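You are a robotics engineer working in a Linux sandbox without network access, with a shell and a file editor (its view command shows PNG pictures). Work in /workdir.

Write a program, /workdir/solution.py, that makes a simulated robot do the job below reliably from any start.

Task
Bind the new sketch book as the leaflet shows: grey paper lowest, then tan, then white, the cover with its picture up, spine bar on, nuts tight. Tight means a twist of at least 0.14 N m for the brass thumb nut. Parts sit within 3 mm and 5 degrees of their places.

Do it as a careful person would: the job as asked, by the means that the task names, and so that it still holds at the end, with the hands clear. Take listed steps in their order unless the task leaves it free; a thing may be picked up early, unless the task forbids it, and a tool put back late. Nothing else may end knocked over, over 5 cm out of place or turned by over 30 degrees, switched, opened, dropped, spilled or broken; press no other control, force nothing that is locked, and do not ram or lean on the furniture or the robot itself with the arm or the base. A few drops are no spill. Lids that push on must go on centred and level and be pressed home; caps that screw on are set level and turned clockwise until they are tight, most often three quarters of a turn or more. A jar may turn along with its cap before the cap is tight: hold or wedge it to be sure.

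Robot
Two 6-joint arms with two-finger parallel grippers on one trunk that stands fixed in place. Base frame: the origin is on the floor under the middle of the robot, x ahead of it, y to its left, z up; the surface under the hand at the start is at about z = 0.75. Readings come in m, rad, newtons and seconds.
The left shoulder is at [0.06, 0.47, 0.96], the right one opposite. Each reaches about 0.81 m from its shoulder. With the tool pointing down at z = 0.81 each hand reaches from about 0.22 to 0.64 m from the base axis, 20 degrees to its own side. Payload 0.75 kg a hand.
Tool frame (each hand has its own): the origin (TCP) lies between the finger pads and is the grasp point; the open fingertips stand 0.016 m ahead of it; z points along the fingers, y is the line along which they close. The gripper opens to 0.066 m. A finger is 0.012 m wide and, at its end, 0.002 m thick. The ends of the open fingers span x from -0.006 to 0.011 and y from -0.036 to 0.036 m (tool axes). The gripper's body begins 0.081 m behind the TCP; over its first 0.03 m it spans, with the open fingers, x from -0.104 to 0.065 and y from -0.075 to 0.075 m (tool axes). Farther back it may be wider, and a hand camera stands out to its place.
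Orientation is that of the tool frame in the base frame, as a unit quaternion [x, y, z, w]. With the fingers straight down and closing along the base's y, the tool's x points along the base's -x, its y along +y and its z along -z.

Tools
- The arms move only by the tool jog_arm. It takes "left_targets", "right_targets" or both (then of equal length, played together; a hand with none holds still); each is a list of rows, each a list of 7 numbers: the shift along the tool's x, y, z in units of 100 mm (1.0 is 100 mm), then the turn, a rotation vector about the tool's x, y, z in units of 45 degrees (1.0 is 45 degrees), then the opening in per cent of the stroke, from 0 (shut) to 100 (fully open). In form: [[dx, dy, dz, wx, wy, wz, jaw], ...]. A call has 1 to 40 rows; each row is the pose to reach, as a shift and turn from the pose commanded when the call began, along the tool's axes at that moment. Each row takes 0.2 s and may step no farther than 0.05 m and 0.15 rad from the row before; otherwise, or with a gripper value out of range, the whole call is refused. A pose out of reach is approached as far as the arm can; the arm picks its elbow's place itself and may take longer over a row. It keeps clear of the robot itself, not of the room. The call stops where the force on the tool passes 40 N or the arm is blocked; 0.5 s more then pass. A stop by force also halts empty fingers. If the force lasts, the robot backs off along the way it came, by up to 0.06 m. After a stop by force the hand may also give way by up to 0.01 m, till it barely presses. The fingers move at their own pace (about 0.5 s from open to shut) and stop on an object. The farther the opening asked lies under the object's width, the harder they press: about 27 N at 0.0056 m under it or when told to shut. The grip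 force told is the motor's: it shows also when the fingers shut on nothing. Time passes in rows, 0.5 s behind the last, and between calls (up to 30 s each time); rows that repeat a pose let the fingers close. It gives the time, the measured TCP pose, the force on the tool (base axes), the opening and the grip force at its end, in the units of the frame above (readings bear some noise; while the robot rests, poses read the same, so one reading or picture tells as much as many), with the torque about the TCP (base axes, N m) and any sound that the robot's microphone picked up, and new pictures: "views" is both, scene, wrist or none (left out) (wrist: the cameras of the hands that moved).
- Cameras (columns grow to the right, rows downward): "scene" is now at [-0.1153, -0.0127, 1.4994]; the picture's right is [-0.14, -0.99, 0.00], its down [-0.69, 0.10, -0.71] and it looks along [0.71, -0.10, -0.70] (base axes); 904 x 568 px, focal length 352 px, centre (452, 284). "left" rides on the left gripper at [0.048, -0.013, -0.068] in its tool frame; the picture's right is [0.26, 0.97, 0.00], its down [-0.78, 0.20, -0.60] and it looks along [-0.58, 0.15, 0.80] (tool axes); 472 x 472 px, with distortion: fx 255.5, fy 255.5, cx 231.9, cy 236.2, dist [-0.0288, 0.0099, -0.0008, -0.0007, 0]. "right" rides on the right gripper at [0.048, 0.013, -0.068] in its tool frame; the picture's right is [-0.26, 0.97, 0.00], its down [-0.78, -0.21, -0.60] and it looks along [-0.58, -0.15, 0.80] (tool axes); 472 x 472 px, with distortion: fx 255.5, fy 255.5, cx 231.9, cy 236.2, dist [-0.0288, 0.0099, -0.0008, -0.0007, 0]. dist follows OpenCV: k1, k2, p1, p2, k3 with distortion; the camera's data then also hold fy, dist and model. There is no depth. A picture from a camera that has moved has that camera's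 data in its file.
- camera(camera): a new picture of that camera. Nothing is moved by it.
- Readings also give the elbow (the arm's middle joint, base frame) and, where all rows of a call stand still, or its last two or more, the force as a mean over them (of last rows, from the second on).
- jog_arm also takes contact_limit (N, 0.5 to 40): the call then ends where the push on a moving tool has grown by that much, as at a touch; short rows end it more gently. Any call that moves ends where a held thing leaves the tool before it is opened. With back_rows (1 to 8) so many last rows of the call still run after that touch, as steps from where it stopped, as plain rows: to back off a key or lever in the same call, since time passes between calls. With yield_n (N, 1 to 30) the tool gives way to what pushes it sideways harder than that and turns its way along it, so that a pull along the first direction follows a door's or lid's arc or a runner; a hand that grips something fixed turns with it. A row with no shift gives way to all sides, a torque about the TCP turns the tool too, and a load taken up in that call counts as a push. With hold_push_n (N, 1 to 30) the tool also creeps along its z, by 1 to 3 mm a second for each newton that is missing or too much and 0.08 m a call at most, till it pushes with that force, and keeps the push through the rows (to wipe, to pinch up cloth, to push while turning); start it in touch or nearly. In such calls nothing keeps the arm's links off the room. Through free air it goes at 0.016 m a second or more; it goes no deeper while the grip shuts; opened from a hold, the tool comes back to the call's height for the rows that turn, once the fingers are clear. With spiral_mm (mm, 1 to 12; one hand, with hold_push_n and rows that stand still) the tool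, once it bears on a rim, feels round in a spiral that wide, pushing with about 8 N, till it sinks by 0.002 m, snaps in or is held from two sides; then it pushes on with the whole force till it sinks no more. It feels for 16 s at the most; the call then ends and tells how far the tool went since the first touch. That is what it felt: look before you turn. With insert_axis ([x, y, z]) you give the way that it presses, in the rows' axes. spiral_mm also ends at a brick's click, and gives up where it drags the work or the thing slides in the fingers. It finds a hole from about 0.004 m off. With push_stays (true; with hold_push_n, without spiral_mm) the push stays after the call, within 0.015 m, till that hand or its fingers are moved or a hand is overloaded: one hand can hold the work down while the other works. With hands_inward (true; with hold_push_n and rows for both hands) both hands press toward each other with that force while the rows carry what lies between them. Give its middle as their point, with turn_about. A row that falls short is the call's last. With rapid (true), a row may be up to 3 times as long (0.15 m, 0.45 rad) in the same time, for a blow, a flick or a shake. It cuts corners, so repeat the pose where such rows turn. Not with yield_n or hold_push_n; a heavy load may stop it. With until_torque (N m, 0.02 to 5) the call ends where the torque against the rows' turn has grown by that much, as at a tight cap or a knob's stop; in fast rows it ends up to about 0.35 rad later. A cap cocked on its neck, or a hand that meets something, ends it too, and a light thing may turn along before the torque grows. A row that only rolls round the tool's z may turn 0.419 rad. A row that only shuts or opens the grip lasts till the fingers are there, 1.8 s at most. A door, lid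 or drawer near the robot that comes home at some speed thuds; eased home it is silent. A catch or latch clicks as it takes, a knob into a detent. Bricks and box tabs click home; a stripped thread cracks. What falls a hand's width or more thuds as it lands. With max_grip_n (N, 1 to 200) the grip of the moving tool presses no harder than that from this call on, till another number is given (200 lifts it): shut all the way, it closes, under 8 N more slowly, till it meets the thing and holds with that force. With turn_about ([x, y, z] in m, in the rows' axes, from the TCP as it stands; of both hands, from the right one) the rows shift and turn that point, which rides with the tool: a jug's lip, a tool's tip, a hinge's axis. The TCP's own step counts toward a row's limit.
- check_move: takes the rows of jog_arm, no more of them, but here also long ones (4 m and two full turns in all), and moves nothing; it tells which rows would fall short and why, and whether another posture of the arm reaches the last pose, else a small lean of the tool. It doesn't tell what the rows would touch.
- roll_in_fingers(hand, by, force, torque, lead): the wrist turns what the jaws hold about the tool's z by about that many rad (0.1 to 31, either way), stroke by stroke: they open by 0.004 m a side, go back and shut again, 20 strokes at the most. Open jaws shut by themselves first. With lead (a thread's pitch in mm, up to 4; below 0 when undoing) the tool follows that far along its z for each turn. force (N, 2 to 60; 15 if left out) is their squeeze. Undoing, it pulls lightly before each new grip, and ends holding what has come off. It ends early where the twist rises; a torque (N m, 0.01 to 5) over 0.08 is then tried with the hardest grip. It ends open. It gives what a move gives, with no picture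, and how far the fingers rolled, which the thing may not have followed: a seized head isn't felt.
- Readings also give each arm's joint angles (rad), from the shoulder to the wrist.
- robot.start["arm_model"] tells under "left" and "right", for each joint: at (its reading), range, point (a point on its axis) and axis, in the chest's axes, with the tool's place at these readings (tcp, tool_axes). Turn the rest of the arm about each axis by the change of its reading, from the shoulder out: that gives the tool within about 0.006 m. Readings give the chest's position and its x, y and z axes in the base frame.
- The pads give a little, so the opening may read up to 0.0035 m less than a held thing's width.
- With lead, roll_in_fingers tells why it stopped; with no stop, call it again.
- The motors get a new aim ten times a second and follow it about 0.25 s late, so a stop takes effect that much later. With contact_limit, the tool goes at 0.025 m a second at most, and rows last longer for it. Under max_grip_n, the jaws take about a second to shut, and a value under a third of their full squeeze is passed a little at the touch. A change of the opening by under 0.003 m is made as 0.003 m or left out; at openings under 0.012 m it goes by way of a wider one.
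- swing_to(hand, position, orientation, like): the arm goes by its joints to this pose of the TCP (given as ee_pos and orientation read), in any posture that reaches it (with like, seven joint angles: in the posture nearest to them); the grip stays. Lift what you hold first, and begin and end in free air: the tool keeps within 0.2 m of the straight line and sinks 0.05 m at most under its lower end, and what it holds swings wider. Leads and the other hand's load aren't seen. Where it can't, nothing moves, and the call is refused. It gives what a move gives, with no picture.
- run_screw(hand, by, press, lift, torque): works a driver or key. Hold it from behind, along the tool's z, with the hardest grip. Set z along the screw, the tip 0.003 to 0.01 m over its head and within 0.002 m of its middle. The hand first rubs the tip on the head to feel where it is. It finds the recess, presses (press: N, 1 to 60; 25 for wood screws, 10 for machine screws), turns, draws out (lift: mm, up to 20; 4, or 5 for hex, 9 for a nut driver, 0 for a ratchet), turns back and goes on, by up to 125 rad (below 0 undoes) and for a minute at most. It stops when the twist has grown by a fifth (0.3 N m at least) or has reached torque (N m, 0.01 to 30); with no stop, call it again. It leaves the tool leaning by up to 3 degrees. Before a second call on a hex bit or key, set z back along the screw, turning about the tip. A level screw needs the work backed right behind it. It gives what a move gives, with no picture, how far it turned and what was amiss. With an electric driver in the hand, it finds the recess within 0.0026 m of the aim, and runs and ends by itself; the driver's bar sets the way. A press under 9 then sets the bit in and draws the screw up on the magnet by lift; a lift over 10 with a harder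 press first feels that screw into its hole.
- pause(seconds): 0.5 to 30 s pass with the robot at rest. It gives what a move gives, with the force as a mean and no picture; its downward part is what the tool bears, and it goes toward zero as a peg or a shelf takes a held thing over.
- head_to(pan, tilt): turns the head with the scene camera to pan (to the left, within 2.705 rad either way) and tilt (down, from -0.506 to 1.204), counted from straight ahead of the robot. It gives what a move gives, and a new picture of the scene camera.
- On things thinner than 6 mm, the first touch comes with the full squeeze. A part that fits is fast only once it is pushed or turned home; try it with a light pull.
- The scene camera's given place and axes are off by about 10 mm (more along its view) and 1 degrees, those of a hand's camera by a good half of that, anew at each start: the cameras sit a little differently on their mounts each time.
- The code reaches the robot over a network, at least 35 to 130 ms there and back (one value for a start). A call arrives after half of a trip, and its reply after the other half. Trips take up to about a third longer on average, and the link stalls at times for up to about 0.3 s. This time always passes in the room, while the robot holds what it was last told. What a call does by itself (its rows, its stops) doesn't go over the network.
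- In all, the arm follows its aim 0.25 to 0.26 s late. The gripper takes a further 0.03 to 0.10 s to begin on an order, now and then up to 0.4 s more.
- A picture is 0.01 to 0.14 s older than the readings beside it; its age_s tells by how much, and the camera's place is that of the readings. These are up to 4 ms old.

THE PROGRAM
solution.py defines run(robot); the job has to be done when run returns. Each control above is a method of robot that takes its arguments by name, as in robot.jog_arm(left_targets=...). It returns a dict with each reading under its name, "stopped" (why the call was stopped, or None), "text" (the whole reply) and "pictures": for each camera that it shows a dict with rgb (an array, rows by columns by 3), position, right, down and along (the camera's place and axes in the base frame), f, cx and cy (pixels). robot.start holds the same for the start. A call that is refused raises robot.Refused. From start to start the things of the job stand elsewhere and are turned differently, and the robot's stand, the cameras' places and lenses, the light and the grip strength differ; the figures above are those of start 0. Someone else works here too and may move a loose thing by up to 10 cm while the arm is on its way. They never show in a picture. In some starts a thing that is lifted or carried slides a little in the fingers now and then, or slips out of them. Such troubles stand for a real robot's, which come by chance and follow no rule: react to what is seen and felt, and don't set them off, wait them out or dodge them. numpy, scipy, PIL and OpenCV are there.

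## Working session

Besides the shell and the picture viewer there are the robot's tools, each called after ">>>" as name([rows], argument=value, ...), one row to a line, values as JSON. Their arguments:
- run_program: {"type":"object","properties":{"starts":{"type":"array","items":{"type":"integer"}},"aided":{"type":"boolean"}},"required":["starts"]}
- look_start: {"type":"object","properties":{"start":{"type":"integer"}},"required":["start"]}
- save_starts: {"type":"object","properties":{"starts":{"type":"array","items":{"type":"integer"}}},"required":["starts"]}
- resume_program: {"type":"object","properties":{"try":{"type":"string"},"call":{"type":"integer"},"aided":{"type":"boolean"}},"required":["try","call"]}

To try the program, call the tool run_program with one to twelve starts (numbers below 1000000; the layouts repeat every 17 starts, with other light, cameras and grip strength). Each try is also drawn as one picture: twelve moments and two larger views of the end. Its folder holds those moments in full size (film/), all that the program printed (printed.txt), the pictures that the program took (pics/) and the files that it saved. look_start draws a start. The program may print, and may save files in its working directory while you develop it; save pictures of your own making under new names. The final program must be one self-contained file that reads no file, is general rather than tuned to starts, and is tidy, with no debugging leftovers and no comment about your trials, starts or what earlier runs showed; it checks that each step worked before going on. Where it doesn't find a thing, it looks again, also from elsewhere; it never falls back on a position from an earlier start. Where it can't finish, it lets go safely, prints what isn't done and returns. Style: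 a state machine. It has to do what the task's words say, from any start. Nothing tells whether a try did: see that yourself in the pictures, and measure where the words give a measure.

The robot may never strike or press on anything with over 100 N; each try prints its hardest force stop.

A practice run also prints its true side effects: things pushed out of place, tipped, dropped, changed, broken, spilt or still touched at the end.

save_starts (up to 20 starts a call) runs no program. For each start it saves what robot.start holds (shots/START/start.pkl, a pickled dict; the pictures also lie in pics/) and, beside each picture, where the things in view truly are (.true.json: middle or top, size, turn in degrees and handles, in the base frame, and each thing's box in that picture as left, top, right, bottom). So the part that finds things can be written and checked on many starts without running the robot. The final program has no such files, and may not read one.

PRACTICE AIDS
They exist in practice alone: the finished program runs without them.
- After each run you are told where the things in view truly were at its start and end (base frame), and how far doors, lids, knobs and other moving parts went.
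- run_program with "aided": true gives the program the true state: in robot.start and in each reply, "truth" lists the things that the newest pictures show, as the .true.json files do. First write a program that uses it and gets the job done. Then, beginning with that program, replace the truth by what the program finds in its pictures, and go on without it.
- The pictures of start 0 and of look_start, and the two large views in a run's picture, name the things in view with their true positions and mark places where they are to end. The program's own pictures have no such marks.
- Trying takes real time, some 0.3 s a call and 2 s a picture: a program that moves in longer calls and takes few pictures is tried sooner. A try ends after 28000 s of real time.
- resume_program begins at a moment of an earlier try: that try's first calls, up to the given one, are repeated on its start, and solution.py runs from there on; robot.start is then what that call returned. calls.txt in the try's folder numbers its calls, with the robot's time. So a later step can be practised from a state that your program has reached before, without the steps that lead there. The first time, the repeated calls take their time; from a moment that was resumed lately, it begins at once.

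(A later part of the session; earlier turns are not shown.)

>>> run_program(starts=[153,154,155,156,157,158,159,160,161,162,163,164])

```text
start 153: the program ran to its end; ended at 843 s after 589 calls; force stops 0; side effects: none; picture: runs/115_start153/film.png
truly, at the start (base frame, m): back cover with posts middle [0.475, -0.045, 0.804], turned -90.0 degrees; grey paper block middle [0.465, -0.295, 0.86], turned 161.0 degrees; tan paper block middle [0.465, -0.385, 0.86], turned 139.0 degrees; white paper block middle [0.465, -0.25, 0.86], turned 147.0 degrees; front cover with daisies middle [0.465, -0.338, 0.863], turned 90.0 degrees; spine bar middle [0.465, 0.13, 0.776], turned -90.0 degrees; brass thumb nut middle [0.543, 0.226, 0.769], turned 48.0 degrees; brass thumb nut middle [0.502, 0.076, 0.769], turned -131.0 degrees; brass thumb nut middle [0.317, 0.269, 0.769], turned 124.0 degrees; binding drawing board middle [0.565, -0.08, 0.773], turned -90.0 degrees; leaflet middle [0.722, -0.08, 0.895], turned -90.0 degrees
truly, at the end (base frame, m): back cover with posts middle [0.472, -0.04, 0.804], turned -90.0 degrees; grey paper block middle [0.472, -0.039, 0.792], turned -90.0 degrees; tan paper block middle [0.472, -0.038, 0.797], turned -91.0 degrees; white paper block middle [0.472, -0.038, 0.802], turned -90.0 degrees; front cover with daisies middle [0.473, -0.04, 0.806], turned -90.0 degrees; spine bar middle [0.473, 0.042, 0.811], turned -90.0 degrees; brass thumb nut middle [0.425, 0.041, 0.821], turned -42.0 degrees; brass thumb nut middle [0.472, 0.041, 0.821], turned -119.0 degrees; brass thumb nut middle [0.519, 0.04, 0.821], turned 98.0 degrees
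turn_nut: a stroke was stopped: stopped in row 15 (left hand): the held thing left the tool; the commanded pose is now the measured one
The sketch book is bound.

start 154: the program ran to its end; ended at 918 s after 688 calls; force stops 0; side effects: none; picture: runs/115_start154/film.png
truly, at the start (base frame, m): back cover with posts middle [0.425, -0.045, 0.804], turned -90.0 degrees; grey paper block middle [0.415, -0.295, 0.86], turned 161.0 degrees; tan paper block middle [0.415, -0.385, 0.86], turned 140.0 degrees; white paper block middle [0.415, -0.25, 0.86], turned 147.0 degrees; front cover with daisies middle [0.415, -0.338, 0.863], turned 90.0 degrees; spine bar middle [0.415, 0.13, 0.776], turned -90.0 degrees; brass thumb nut middle [0.387, 0.229, 0.769], turned -152.0 degrees; brass thumb nut middle [0.283, 0.224, 0.769], turned 30.0 degrees; brass thumb nut middle [0.513, 0.096, 0.769], turned -126.0 degrees; binding drawing board middle [0.515, -0.08, 0.773], turned -90.0 degrees; leaflet middle [0.672, -0.08, 0.895], turned -90.0 degrees
truly, at the end (base frame, m): back cover with posts middle [0.425, -0.042, 0.804], turned -90.0 degrees; grey paper block middle [0.426, -0.04, 0.792], turned -90.0 degrees; tan paper block middle [0.425, -0.04, 0.797], turned -90.0 degrees; white paper block middle [0.426, -0.04, 0.802], turned -90.0 degrees; front cover with daisies middle [0.425, -0.043, 0.806], turned -90.0 degrees; spine bar middle [0.425, 0.038, 0.811], turned -89.0 degrees; brass thumb nut middle [0.472, 0.039, 0.821], turned 148.0 degrees; brass thumb nut middle [0.378, 0.039, 0.821], turned -38.0 degrees; brass thumb nut middle [0.425, 0.039, 0.821], turned -128.0 degrees; daisy card set middle [0.54, -0.757, 0.759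], turned -93.0 degrees; red paint tin middle [0.64, -0.757, 0.76], turned -87.0 degrees
wipe_plate: the grey paper had to be wiped into its place
The sketch book is bound.

start 155: the program ran to its end; ended at 926 s after 638 calls; force stops 0; side effects: none; picture: runs/115_start155/film.png
truly, at the start (base frame, m): back cover with posts middle [0.525, 0.005, 0.804], turned -90.0 degrees; grey paper block middle [0.515, -0.245, 0.86], turned 165.0 degrees; tan paper block middle [0.515, -0.335, 0.86], turned 140.0 degrees; white paper block middle [0.515, -0.2, 0.86], turned 149.0 degrees; front cover with daisies middle [0.515, -0.288, 0.863], turned 90.0 degrees; spine bar middle [0.515, 0.18, 0.776], turned -90.0 degrees; brass thumb nut middle [0.56, 0.351, 0.756], turned 87.0 degrees; brass thumb nut middle [0.664, 0.227, 0.769], turned 48.0 degrees; brass thumb nut middle [0.408, 0.152, 0.769], turned 110.0 degrees; binding drawing board middle [0.615, -0.03, 0.773], turned -90.0 degrees; daisy card set middle [0.64, -0.707, 0.759], turned -93.0 degrees
truly, at the end (base frame, m): back cover with posts middle [0.524, 0.007, 0.804], turned -91.0 degrees; grey paper block middle [0.524, 0.009, 0.792], turned -91.0 degrees; tan paper block middle [0.525, 0.009, 0.797], turned -90.0 degrees; white paper block middle [0.523, 0.009, 0.802], turned -91.0 degrees; front cover with daisies middle [0.522, 0.008, 0.806], turned -91.0 degrees; spine bar middle [0.525, 0.089, 0.811], turned -91.0 degrees; brass thumb nut middle [0.478, 0.089, 0.821], turned 0.0 degrees; brass thumb nut middle [0.525, 0.088, 0.821], turned 60.0 degrees; brass thumb nut middle [0.572, 0.088, 0.821], turned 121.0 degrees; binding drawing board middle [0.615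, -0.028, 0.773], turned -90.0 degrees
turn_nut: a stroke was stopped: stopped in row 15 (left hand): the held thing left the tool; the commanded pose is now the measured one
lift_nut: the left arm was stopped: stopped in row 11 (left hand): the held thing left the tool; the commanded pose is now the measured one
right_nut: the left arm was stopped: stopped in row 13 (left hand): the held thing left the tool; the commanded pose is now the measured one
The sketch book is bound.

start 156: the program ran to its end; ended at 942 s after 696 calls; force stops 0; side effects: none; picture: runs/115_start156/film.png
truly, at the start (base frame, m): back cover with posts middle [0.475, 0.055, 0.804], turned -90.0 degrees; grey paper block middle [0.465, -0.195, 0.86], turned 164.0 degrees; tan paper block middle [0.465, -0.285, 0.86], turned 144.0 degrees; white paper block middle [0.465, -0.15, 0.86], turned 151.0 degrees; front cover with daisies middle [0.465, -0.238, 0.863], turned 90.0 degrees; spine bar middle [0.465, 0.23, 0.776], turned -90.0 degrees; brass thumb nut middle [0.35, 0.334, 0.769], turned -21.0 degrees; brass thumb nut middle [0.342, 0.218, 0.769], turned -161.0 degrees; brass thumb nut middle [0.311, 0.311, 0.769], turned -99.0 degrees; daisy card set middle [0.59, -0.657, 0.759], turned -93.0 degrees
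truly, at the end (base frame, m): back cover with posts middle [0.475, 0.056, 0.804], turned -90.0 degrees; grey paper block middle [0.476, 0.058, 0.792], turned -90.0 degrees; tan paper block middle [0.476, 0.059, 0.797], turned -90.0 degrees; white paper block middle [0.476, 0.059, 0.802], turned -90.0 degrees; front cover with daisies middle [0.476, 0.057, 0.806], turned -89.0 degrees; spine bar middle [0.476, 0.138, 0.811], turned -90.0 degrees; brass thumb nut middle [0.429, 0.138, 0.821], turned 15.0 degrees; brass thumb nut middle [0.523, 0.137, 0.821], turned -109.0 degrees; brass thumb nut middle [0.476, 0.137, 0.821], turned -75.0 degrees; daisy card set middle [0.59, -0.657, 0.759], turned -93.0 degrees; red paint tin middle [0.69, -0.657, 0.76], turned -87.0 degrees
wipe_plate: the grey paper had to be wiped into its place
wipe_plate: the grey paper had to be wiped into its place
The sketch book is bound.

start 157: the program ran to its end; ended at 949 s after 666 calls; force stops 0; side effects: none; picture: runs/115_start157/film.png
truly, at the start (base frame, m): back cover with posts middle [0.475, 0.005, 0.804], turned -90.0 degrees; grey paper block middle [0.465, -0.245, 0.86], turned -122.0 degrees; tan paper block middle [0.465, -0.335, 0.86], turned -113.0 degrees; white paper block middle [0.465, -0.2, 0.86], turned -116.0 degrees; front cover with daisies middle [0.465, -0.288, 0.863], turned 90.0 degrees; spine bar middle [0.465, 0.18, 0.776], turned -90.0 degrees; brass thumb nut middle [0.296, 0.127, 0.759], turned -132.0 degrees; brass thumb nut middle [0.552, 0.381, 0.756], turned -78.0 degrees; brass thumb nut middle [0.459, 0.352, 0.756], turned 2.0 degrees; binding drawing board middle [0.565, -0.03, 0.773], turned -90.0 degrees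; leaflet middle [0.722, -0.03, 0.895], turned -90.0 degrees
truly, at the end (base frame, m): grey paper block middle [0.47, 0.014, 0.792], turned -90.0 degrees; tan paper block middle [0.471, 0.014, 0.797], turned -90.0 degrees; white paper block middle [0.47, 0.014, 0.802], turned -91.0 degrees; front cover with daisies middle [0.47, 0.012, 0.806], turned -91.0 degrees; spine bar middle [0.471, 0.094, 0.811], turned -90.0 degrees; brass thumb nut middle [0.472, 0.093, 0.821], turned 151.0 degrees; brass thumb nut middle [0.425, 0.093, 0.821], turned 178.0 degrees; brass thumb nut middle [0.519, 0.093, 0.821], turned 151.0 degrees; daisy card set middle [0.59, -0.707, 0.759], turned -93.0 degrees; red paint tin middle [0.69, -0.707, 0.76], turned -87.0 degrees
study_nut: a nut isn't where it was seen
The sketch book is bound.

start 158: the program ran to its end; ended at 782 s after 559 calls; force stops 0; side effects: none; picture: runs/115_start158/film.png
truly, at the start (base frame, m): back cover with posts middle [0.475, 0.055, 0.804], turned -90.0 degrees; grey paper block middle [0.465, -0.195, 0.86], turned 166.0 degrees; tan paper block middle [0.465, -0.285, 0.86], turned 138.0 degrees; white paper block middle [0.465, -0.15, 0.86], turned 147.0 degrees; front cover with daisies middle [0.465, -0.238, 0.863], turned 90.0 degrees; spine bar middle [0.465, 0.23, 0.776], turned -90.0 degrees; brass thumb nut middle [0.463, 0.436, 0.756], turned -9.0 degrees; brass thumb nut middle [0.321, 0.406, 0.756], turned -98.0 degrees; brass thumb nut middle [0.635, 0.312, 0.769], turned 170.0 degrees; binding drawing board middle [0.565, 0.02, 0.773], turned -90.0 degrees; leaflet middle [0.722, 0.02, 0.895], turned -90.0 degrees
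truly, at the end (base frame, m): grey paper block middle [0.474, 0.058, 0.792], turned -91.0 degrees; tan paper block middle [0.474, 0.058, 0.797], turned -91.0 degrees; white paper block middle [0.474, 0.058, 0.802], turned -91.0 degrees; front cover with daisies middle [0.474, 0.055, 0.806], turned -91.0 degrees; spine bar middle [0.476, 0.136, 0.811], turned -91.0 degrees; brass thumb nut middle [0.476, 0.137, 0.821], turned -52.0 degrees; brass thumb nut middle [0.523, 0.136, 0.821], turned -121.0 degrees; brass thumb nut middle [0.429, 0.137, 0.821], turned 148.0 degrees; daisy card set middle [0.59, -0.657, 0.759], turned -93.0 degrees; red paint tin middle [0.69, -0.657, 0.76], turned -87.0 degrees
The sketch book is bound.

start 159: the program ran to its end; ended at 858 s after 616 calls; force stops 0; side effects: none; picture: runs/115_start159/film.png
truly, at the start (base frame, m): back cover with posts middle [0.425, -0.095, 0.804], turned -90.0 degrees; grey paper block middle [0.415, -0.345, 0.86], turned 167.0 degrees; tan paper block middle [0.415, -0.435, 0.86], turned 143.0 degrees; white paper block middle [0.415, -0.3, 0.86], turned 152.0 degrees; front cover with daisies middle [0.415, -0.388, 0.863], turned 90.0 degrees; spine bar middle [0.415, 0.08, 0.776], turned -90.0 degrees; brass thumb nut middle [0.299, 0.025, 0.769], turned -146.0 degrees; brass thumb nut middle [0.373, 0.123, 0.769], turned 121.0 degrees; brass thumb nut middle [0.422, 0.293, 0.756], turned 125.0 degrees; binding drawing board middle [0.515, -0.13, 0.773], turned -90.0 degrees; leaflet middle [0.672, -0.13, 0.895], turned -90.0 degrees
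truly, at the end (base frame, m): grey paper block middle [0.421, -0.086, 0.792], turned -91.0 degrees; tan paper block middle [0.421, -0.086, 0.797], turned -91.0 degrees; white paper block middle [0.42, -0.085, 0.802], turned -91.0 degrees; front cover with daisies middle [0.422, -0.088, 0.806], turned -90.0 degrees; spine bar middle [0.422, -0.006, 0.811], turned -91.0 degrees; brass thumb nut middle [0.375, -0.006, 0.821], turned -173.0 degrees; brass thumb nut middle [0.422, -0.006, 0.821], turned 120.0 degrees; brass thumb nut middle [0.469, -0.007, 0.821], turned 117.0 degrees
study_nut: a nut isn't where it was seen
The sketch book is bound.

start 160: the program ran to its end; ended at 780 s after 558 calls; force stops 0; side effects: none; picture: runs/115_start160/film.png
truly, at the start (base frame, m): back cover with posts middle [0.475, 0.055, 0.804], turned -90.0 degrees; grey paper block middle [0.465, -0.195, 0.86], turned 164.0 degrees; tan paper block middle [0.465, -0.285, 0.86], turned 144.0 degrees; white paper block middle [0.465, -0.15, 0.86], turned 151.0 degrees; front cover with daisies middle [0.465, -0.238, 0.863], turned 90.0 degrees; spine bar middle [0.465, 0.23, 0.776], turned -90.0 degrees; brass thumb nut middle [0.334, 0.353, 0.769], turned -82.0 degrees; brass thumb nut middle [0.355, 0.175, 0.769], turned -92.0 degrees; brass thumb nut middle [0.34, 0.287, 0.769], turned 83.0 degrees; binding drawing board middle [0.565, 0.02, 0.773], turned -90.0 degrees; daisy card set middle [0.59, -0.657, 0.759], turned -93.0 degrees; leaflet middle [0.722, 0.02, 0.895], turned -90.0 degrees
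truly, at the end (base frame, m): back cover with posts middle [0.474, 0.057, 0.804], turned -90.0 degrees; grey paper block middle [0.475, 0.059, 0.792], turned -90.0 degrees; tan paper block middle [0.475, 0.059, 0.797], turned -89.0 degrees; white paper block middle [0.475, 0.059, 0.802], turned -90.0 degrees; front cover with daisies middle [0.475, 0.056, 0.806], turned -90.0 degrees; spine bar middle [0.475, 0.137, 0.811], turned -90.0 degrees; brass thumb nut middle [0.521, 0.138, 0.821], turned -113.0 degrees; brass thumb nut middle [0.427, 0.138, 0.821], turned -117.0 degrees; brass thumb nut middle [0.474, 0.138, 0.821], turned 67.0 degrees; daisy card set middle [0.59, -0.657, 0.759], turned -93.0 degrees; red paint tin middle [0.69, -0.657, 0.76], turned -87.0 degrees
The sketch book is bound.

start 161: the program ran to its end; ended at 827 s after 574 calls; force stops 0; side effects: none; picture: runs/115_start161/film.png
truly, at the start (base frame, m): back cover with posts middle [0.475, 0.005, 0.804], turned -90.0 degrees; grey paper block middle [0.465, -0.245, 0.86], turned 162.0 degrees; tan paper block middle [0.465, -0.335, 0.86], turned 140.0 degrees; white paper block middle [0.465, -0.2, 0.86], turned 148.0 degrees; front cover with daisies middle [0.465, -0.288, 0.863], turned 90.0 degrees; spine bar middle [0.465, 0.18, 0.776], turned -90.0 degrees; brass thumb nut middle [0.416, 0.314, 0.769], turned 146.0 degrees; brass thumb nut middle [0.334, 0.082, 0.769], turned 30.0 degrees; brass thumb nut middle [0.581, 0.276, 0.769], turned 149.0 degrees; binding drawing board middle [0.565, -0.03, 0.773], turned -90.0 degrees
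truly, at the end (base frame, m): back cover with posts middle [0.472, 0.009, 0.804], turned -91.0 degrees; grey paper block middle [0.472, 0.01, 0.792], turned -91.0 degrees; tan paper block middle [0.472, 0.011, 0.797], turned -92.0 degrees; white paper block middle [0.473, 0.011, 0.802], turned -91.0 degrees; front cover with daisies middle [0.472, 0.009, 0.806], turned -91.0 degrees; spine bar middle [0.473, 0.091, 0.811], turned -91.0 degrees; brass thumb nut middle [0.52, 0.089, 0.821], turned 159.0 degrees; brass thumb nut middle [0.473, 0.09, 0.821], turned 37.0 degrees; brass thumb nut middle [0.426, 0.09, 0.821], turned 104.0 degrees; daisy card set middle [0.59, -0.707, 0.759], turned -93.0 degrees; red paint tin middle [0.69, -0.707, 0.76], turned -87.0 degrees
The sketch book is bound.

start 162: the program ran to its end; ended at 914 s after 705 calls; force stops 0; side effects: none; picture: runs/115_start162/film.png
truly, at the start (base frame, m): back cover with posts middle [0.425, -0.045, 0.804], turned -90.0 degrees; grey paper block middle [0.415, -0.295, 0.86], turned 163.0 degrees; tan paper block middle [0.415, -0.385, 0.86], turned 139.0 degrees; white paper block middle [0.415, -0.25, 0.86], turned 147.0 degrees; front cover with daisies middle [0.415, -0.338, 0.863], turned 90.0 degrees; spine bar middle [0.415, 0.13, 0.776], turned -90.0 degrees; brass thumb nut middle [0.519, 0.258, 0.769], turned 148.0 degrees; brass thumb nut middle [0.529, 0.031, 0.769], turned -48.0 degrees; brass thumb nut middle [0.335, 0.058, 0.769], turned 4.0 degrees; binding drawing board middle [0.515, -0.08, 0.773], turned -90.0 degrees; leaflet middle [0.672, -0.08, 0.895], turned -90.0 degrees
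truly, at the end (base frame, m): back cover with posts middle [0.426, -0.044, 0.804], turned -90.0 degrees; grey paper block middle [0.426, -0.043, 0.792], turned -90.0 degrees; tan paper block middle [0.425, -0.042, 0.797], turned -91.0 degrees; white paper block middle [0.425, -0.042, 0.802], turned -91.0 degrees; front cover with daisies middle [0.426, -0.044, 0.806], turned -90.0 degrees; spine bar middle [0.425, 0.036, 0.811], turned -90.0 degrees; brass thumb nut middle [0.473, 0.037, 0.821], turned 52.0 degrees; brass thumb nut middle [0.426, 0.037, 0.821], turned 30.0 degrees; brass thumb nut middle [0.379, 0.037, 0.821], turned -35.0 degrees; daisy card set middle [0.54, -0.757, 0.759], turned -93.0 degrees; red paint tin middle [0.64, -0.757, 0.76], turned -87.0 degrees
wipe_plate: the grey paper had to be wiped into its place
The sketch book is bound.

start 163: the program ran to its end; ended at 873 s after 630 calls; force stops 0; side effects: none; picture: runs/115_start163/film.png
truly, at the start (base frame, m): back cover with posts middle [0.425, 0.005, 0.804], turned -90.0 degrees; grey paper block middle [0.415, -0.245, 0.86], turned 161.0 degrees; tan paper block middle [0.415, -0.335, 0.86], turned 138.0 degrees; white paper block middle [0.415, -0.2, 0.86], turned 146.0 degrees; front cover with daisies middle [0.415, -0.288, 0.863], turned 90.0 degrees; spine bar middle [0.415, 0.18, 0.776], turned -90.0 degrees; brass thumb nut middle [0.331, 0.315, 0.769], turned -77.0 degrees; brass thumb nut middle [0.49, 0.364, 0.756], turned -13.0 degrees; brass thumb nut middle [0.557, 0.277, 0.769], turned 32.0 degrees; binding drawing board middle [0.515, -0.03, 0.773], turned -90.0 degrees; leaflet middle [0.672, -0.03, 0.895], turned -90.0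 degrees
truly, at the end (base frame, m): grey paper block middle [0.423, 0.009, 0.792], turned -90.0 degrees; tan paper block middle [0.423, 0.009, 0.797], turned -91.0 degrees; white paper block middle [0.423, 0.009, 0.802], turned -91.0 degrees; front cover with daisies middle [0.423, 0.007, 0.806], turned -90.0 degrees; spine bar middle [0.424, 0.088, 0.811], turned -90.0 degrees; brass thumb nut middle [0.471, 0.088, 0.821], turned -21.0 degrees; brass thumb nut middle [0.424, 0.088, 0.821], turned -57.0 degrees; brass thumb nut middle [0.377, 0.088, 0.821], turned -1.0 degrees; daisy card set middle [0.54, -0.707, 0.759], turned -93.0 degrees; red paint tin middle [0.64, -0.707, 0.76], turned -87.0 degrees
The sketch book is bound.

start 164: the program ran to its end; ended at 814 s after 626 calls; force stops 0; side effects: none; picture: runs/115_start164/film.png
truly, at the start (base frame, m): back cover with posts middle [0.425, 0.055, 0.804], turned -90.0 degrees; grey paper block middle [0.415, -0.195, 0.86], turned 159.0 degrees; tan paper block middle [0.415, -0.285, 0.86], turned 137.0 degrees; white paper block middle [0.415, -0.15, 0.86], turned 145.0 degrees; front cover with daisies middle [0.415, -0.238, 0.863], turned 90.0 degrees; spine bar middle [0.415, 0.23, 0.776], turned -90.0 degrees; brass thumb nut middle [0.353, 0.359, 0.769], turned 59.0 degrees; brass thumb nut middle [0.497, 0.192, 0.769], turned -27.0 degrees; brass thumb nut middle [0.456, 0.358, 0.769], turned -6.0 degrees; binding drawing board middle [0.515, 0.02, 0.773], turned -90.0 degrees; leaflet middle [0.672, 0.02, 0.895], turned -90.0 degrees
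truly, at the end (base frame, m): back cover with posts middle [0.424, 0.057, 0.804], turned -90.0 degrees; grey paper block middle [0.423, 0.059, 0.792], turned -91.0 degrees; tan paper block middle [0.422, 0.059, 0.797], turned -91.0 degrees; white paper block middle [0.422, 0.059, 0.802], turned -91.0 degrees; front cover with daisies middle [0.423, 0.057, 0.806], turned -91.0 degrees; spine bar middle [0.424, 0.139, 0.811], turned -91.0 degrees; brass thumb nut middle [0.378, 0.139, 0.821], turned -21.0 degrees; brass thumb nut middle [0.425, 0.138, 0.821], turned -119.0 degrees; brass thumb nut middle [0.472, 0.138, 0.821], turned -82.0 degrees; daisy card set middle [0.54, -0.657, 0.759], turned -93.0 degrees; red paint tin middle [0.64, -0.657, 0.76], turned -87.0 degrees
wipe_plate: the grey paper had to be wiped into its place
The sketch book is bound.
```

View /workdir/runs/115_start155/film.png

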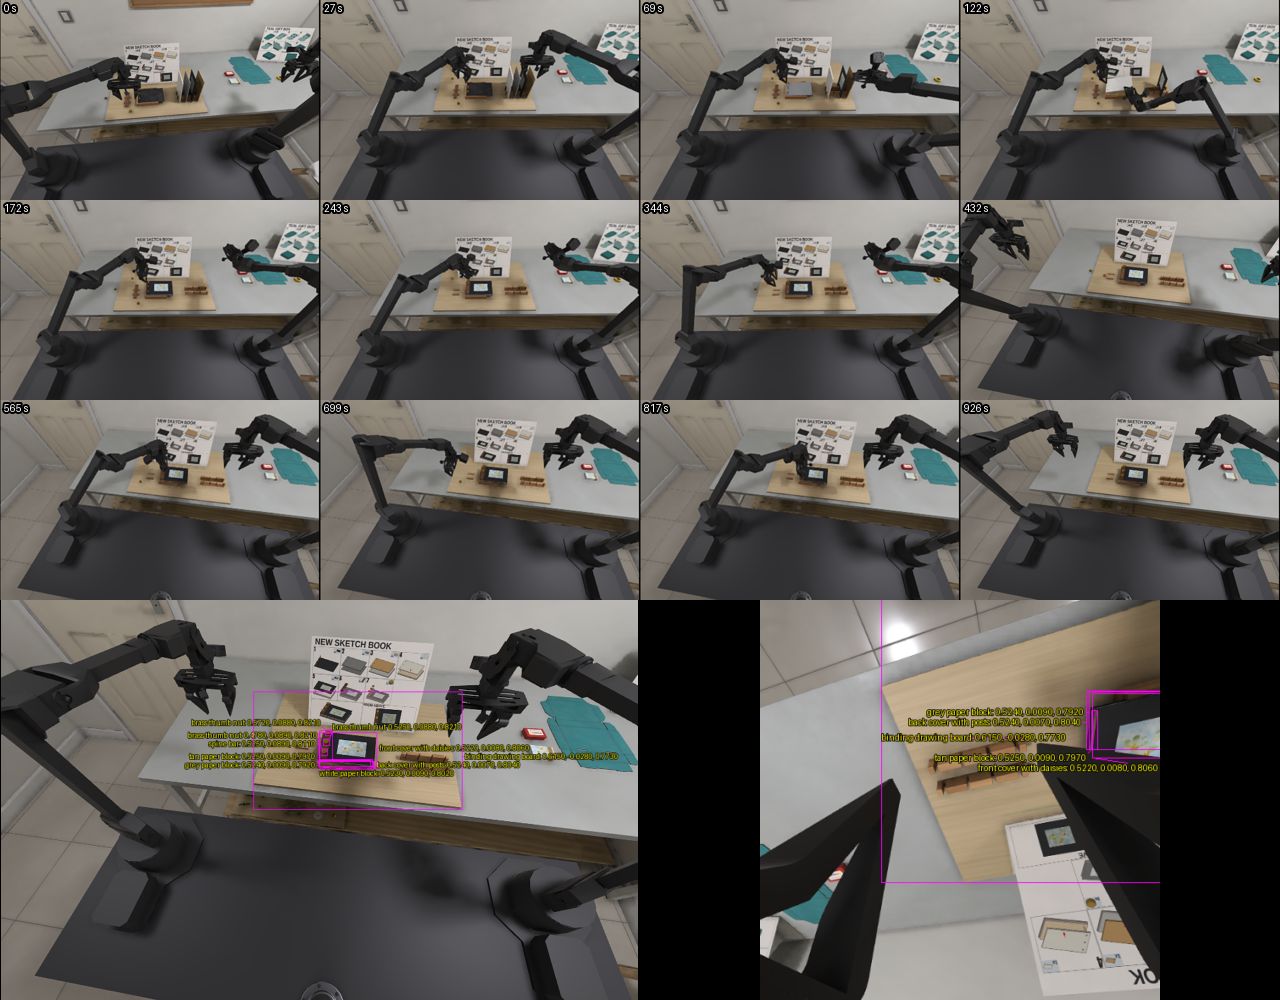

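```bash
cd /workdir && cmp solution.py runs/115_start164/solution.py && echo same && sed -n 1,40p solution.py && grep -n -i "truth\|pickle\|open(\|imwrite\|debug\|trial\|\bstart [0-9]\|earlier run\|TODO" solution.py; grep -n "print(" solution.py; python - <<'E'
import cv2,glob,numpy as np
ims=[]
for s in range(153,165):
    f=sorted(glob.glob(f'/workdir/runs/115_start{s}/film/*.png'))[-1]
    im=cv2.imread(f); h,w=im.shape[:2]
    c=cv2.resize(im[int(.2*h):int(.72*h),int(.25*w):int(.8*w)],(520,310),interpolation=cv2.INTER_CUBIC)
    cv2.putText(c,str(s),(4,20),0,0.7,(0,255,255),2); ims.append(c)
cv2.imwrite('/workdir/v/ends115.png',np.vstack([np.hstack(ims[i:i+3]) for i in range(0,12,3)]))
E
```

```text
same
"""Binds the sketch book.

The right hand takes the three papers and the cover from the rack and threads them onto the posts, while the left
hand's camera watches. The left hand then puts the spine bar on, and fetches and screws down the three thumb nuts.
All places are measured in the hands' pictures, from the board that the jig stands on.
"""
import functools
import itertools
import math
from collections import Counter
from dataclasses import dataclass, field

import cv2
import numpy as np
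from scipy.spatial import ConvexHull
from scipy.spatial.transform import Rotation

# ---------------------------------------------------------------- geometry
# Poses are 4 x 4 matrices. A twist is [shift, rotation vector].

X, Y, Z = np.eye(3)
DEG = math.pi / 180
inv = np.linalg.inv
norm = np.linalg.norm


def pose(p=(0, 0, 0), R=np.eye(3)):
    T = np.eye(4)
    T[:3, :3], T[:3, 3] = R, p
    return T


def rot(v):
    return Rotation.from_rotvec(np.array(v, float)).as_matrix()


def rotvec(R):
    return Rotation.from_matrix(R[:3, :3]).as_rotvec()


1397:                print(f"{state.__name__}: {trouble}")
1741:            print("The cover's picture isn't up.")
2243:        print("The sketch book is bound.")
2284:            print(f"give_up: {trouble}")
2286:        print("Not done: "
```

View /workdir/v/ends115.png

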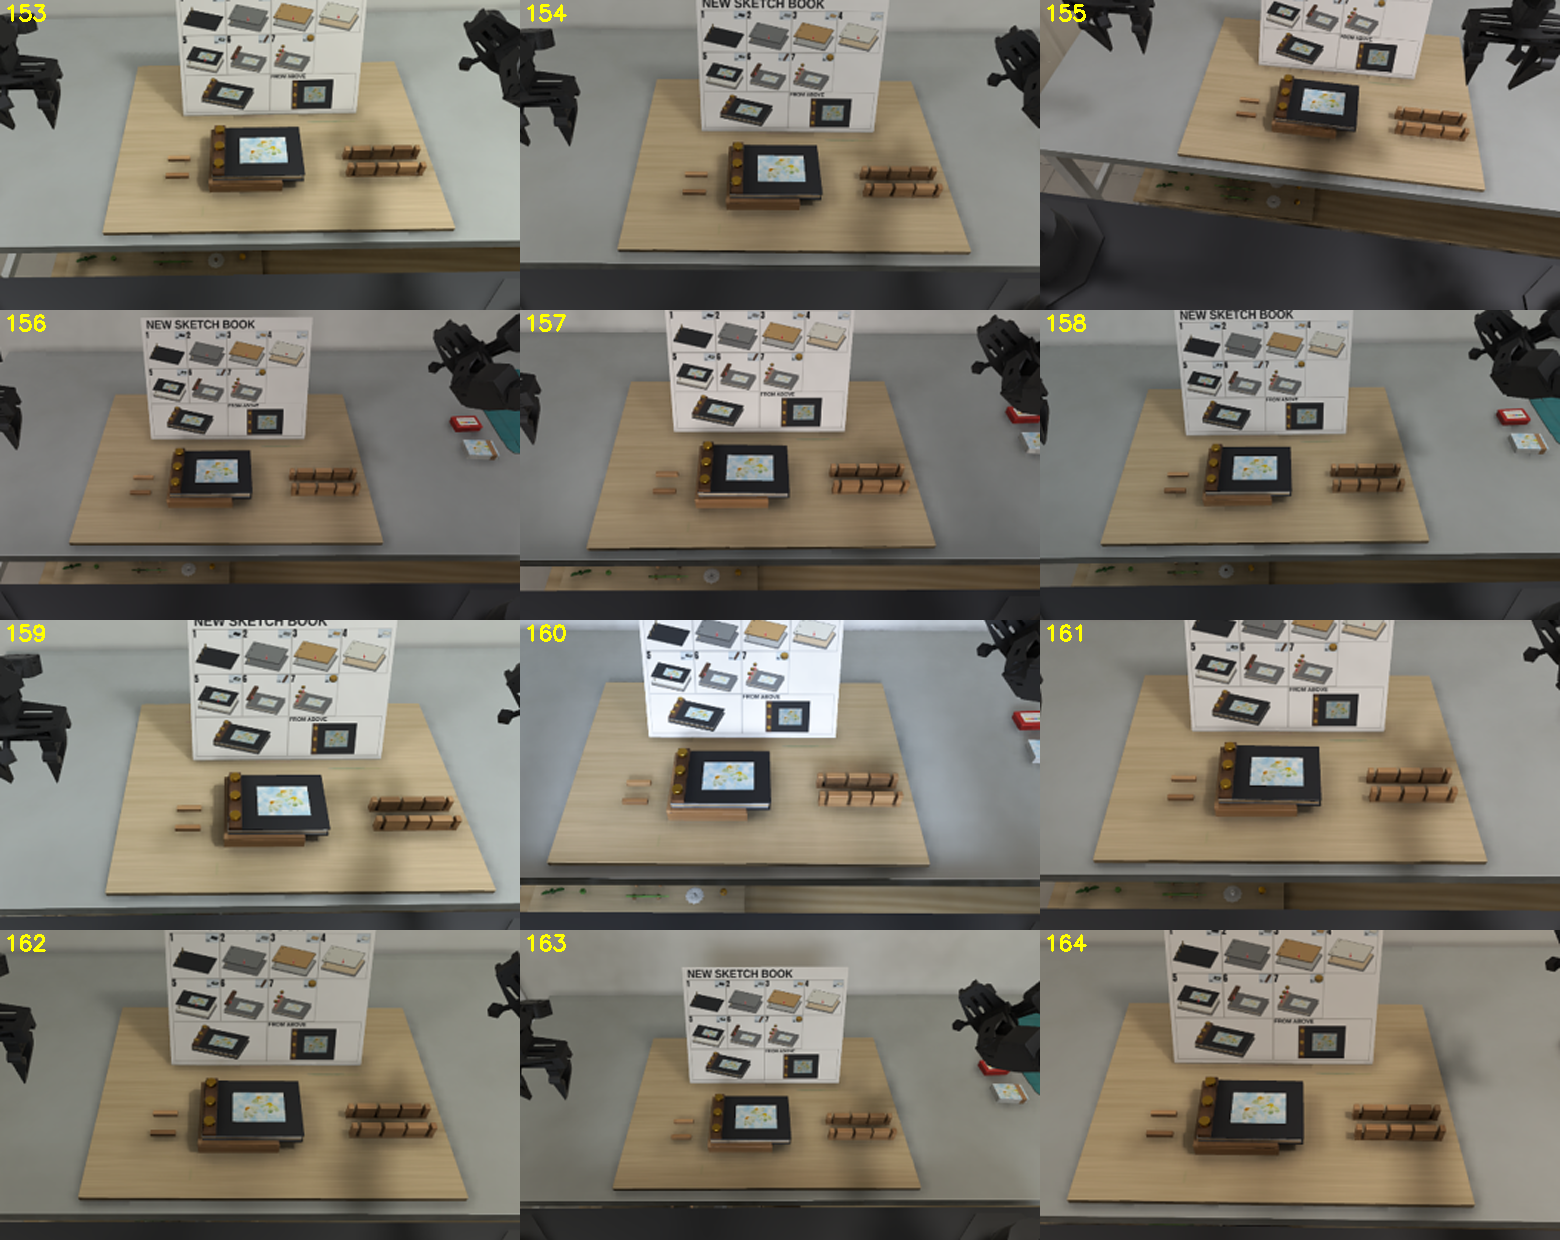

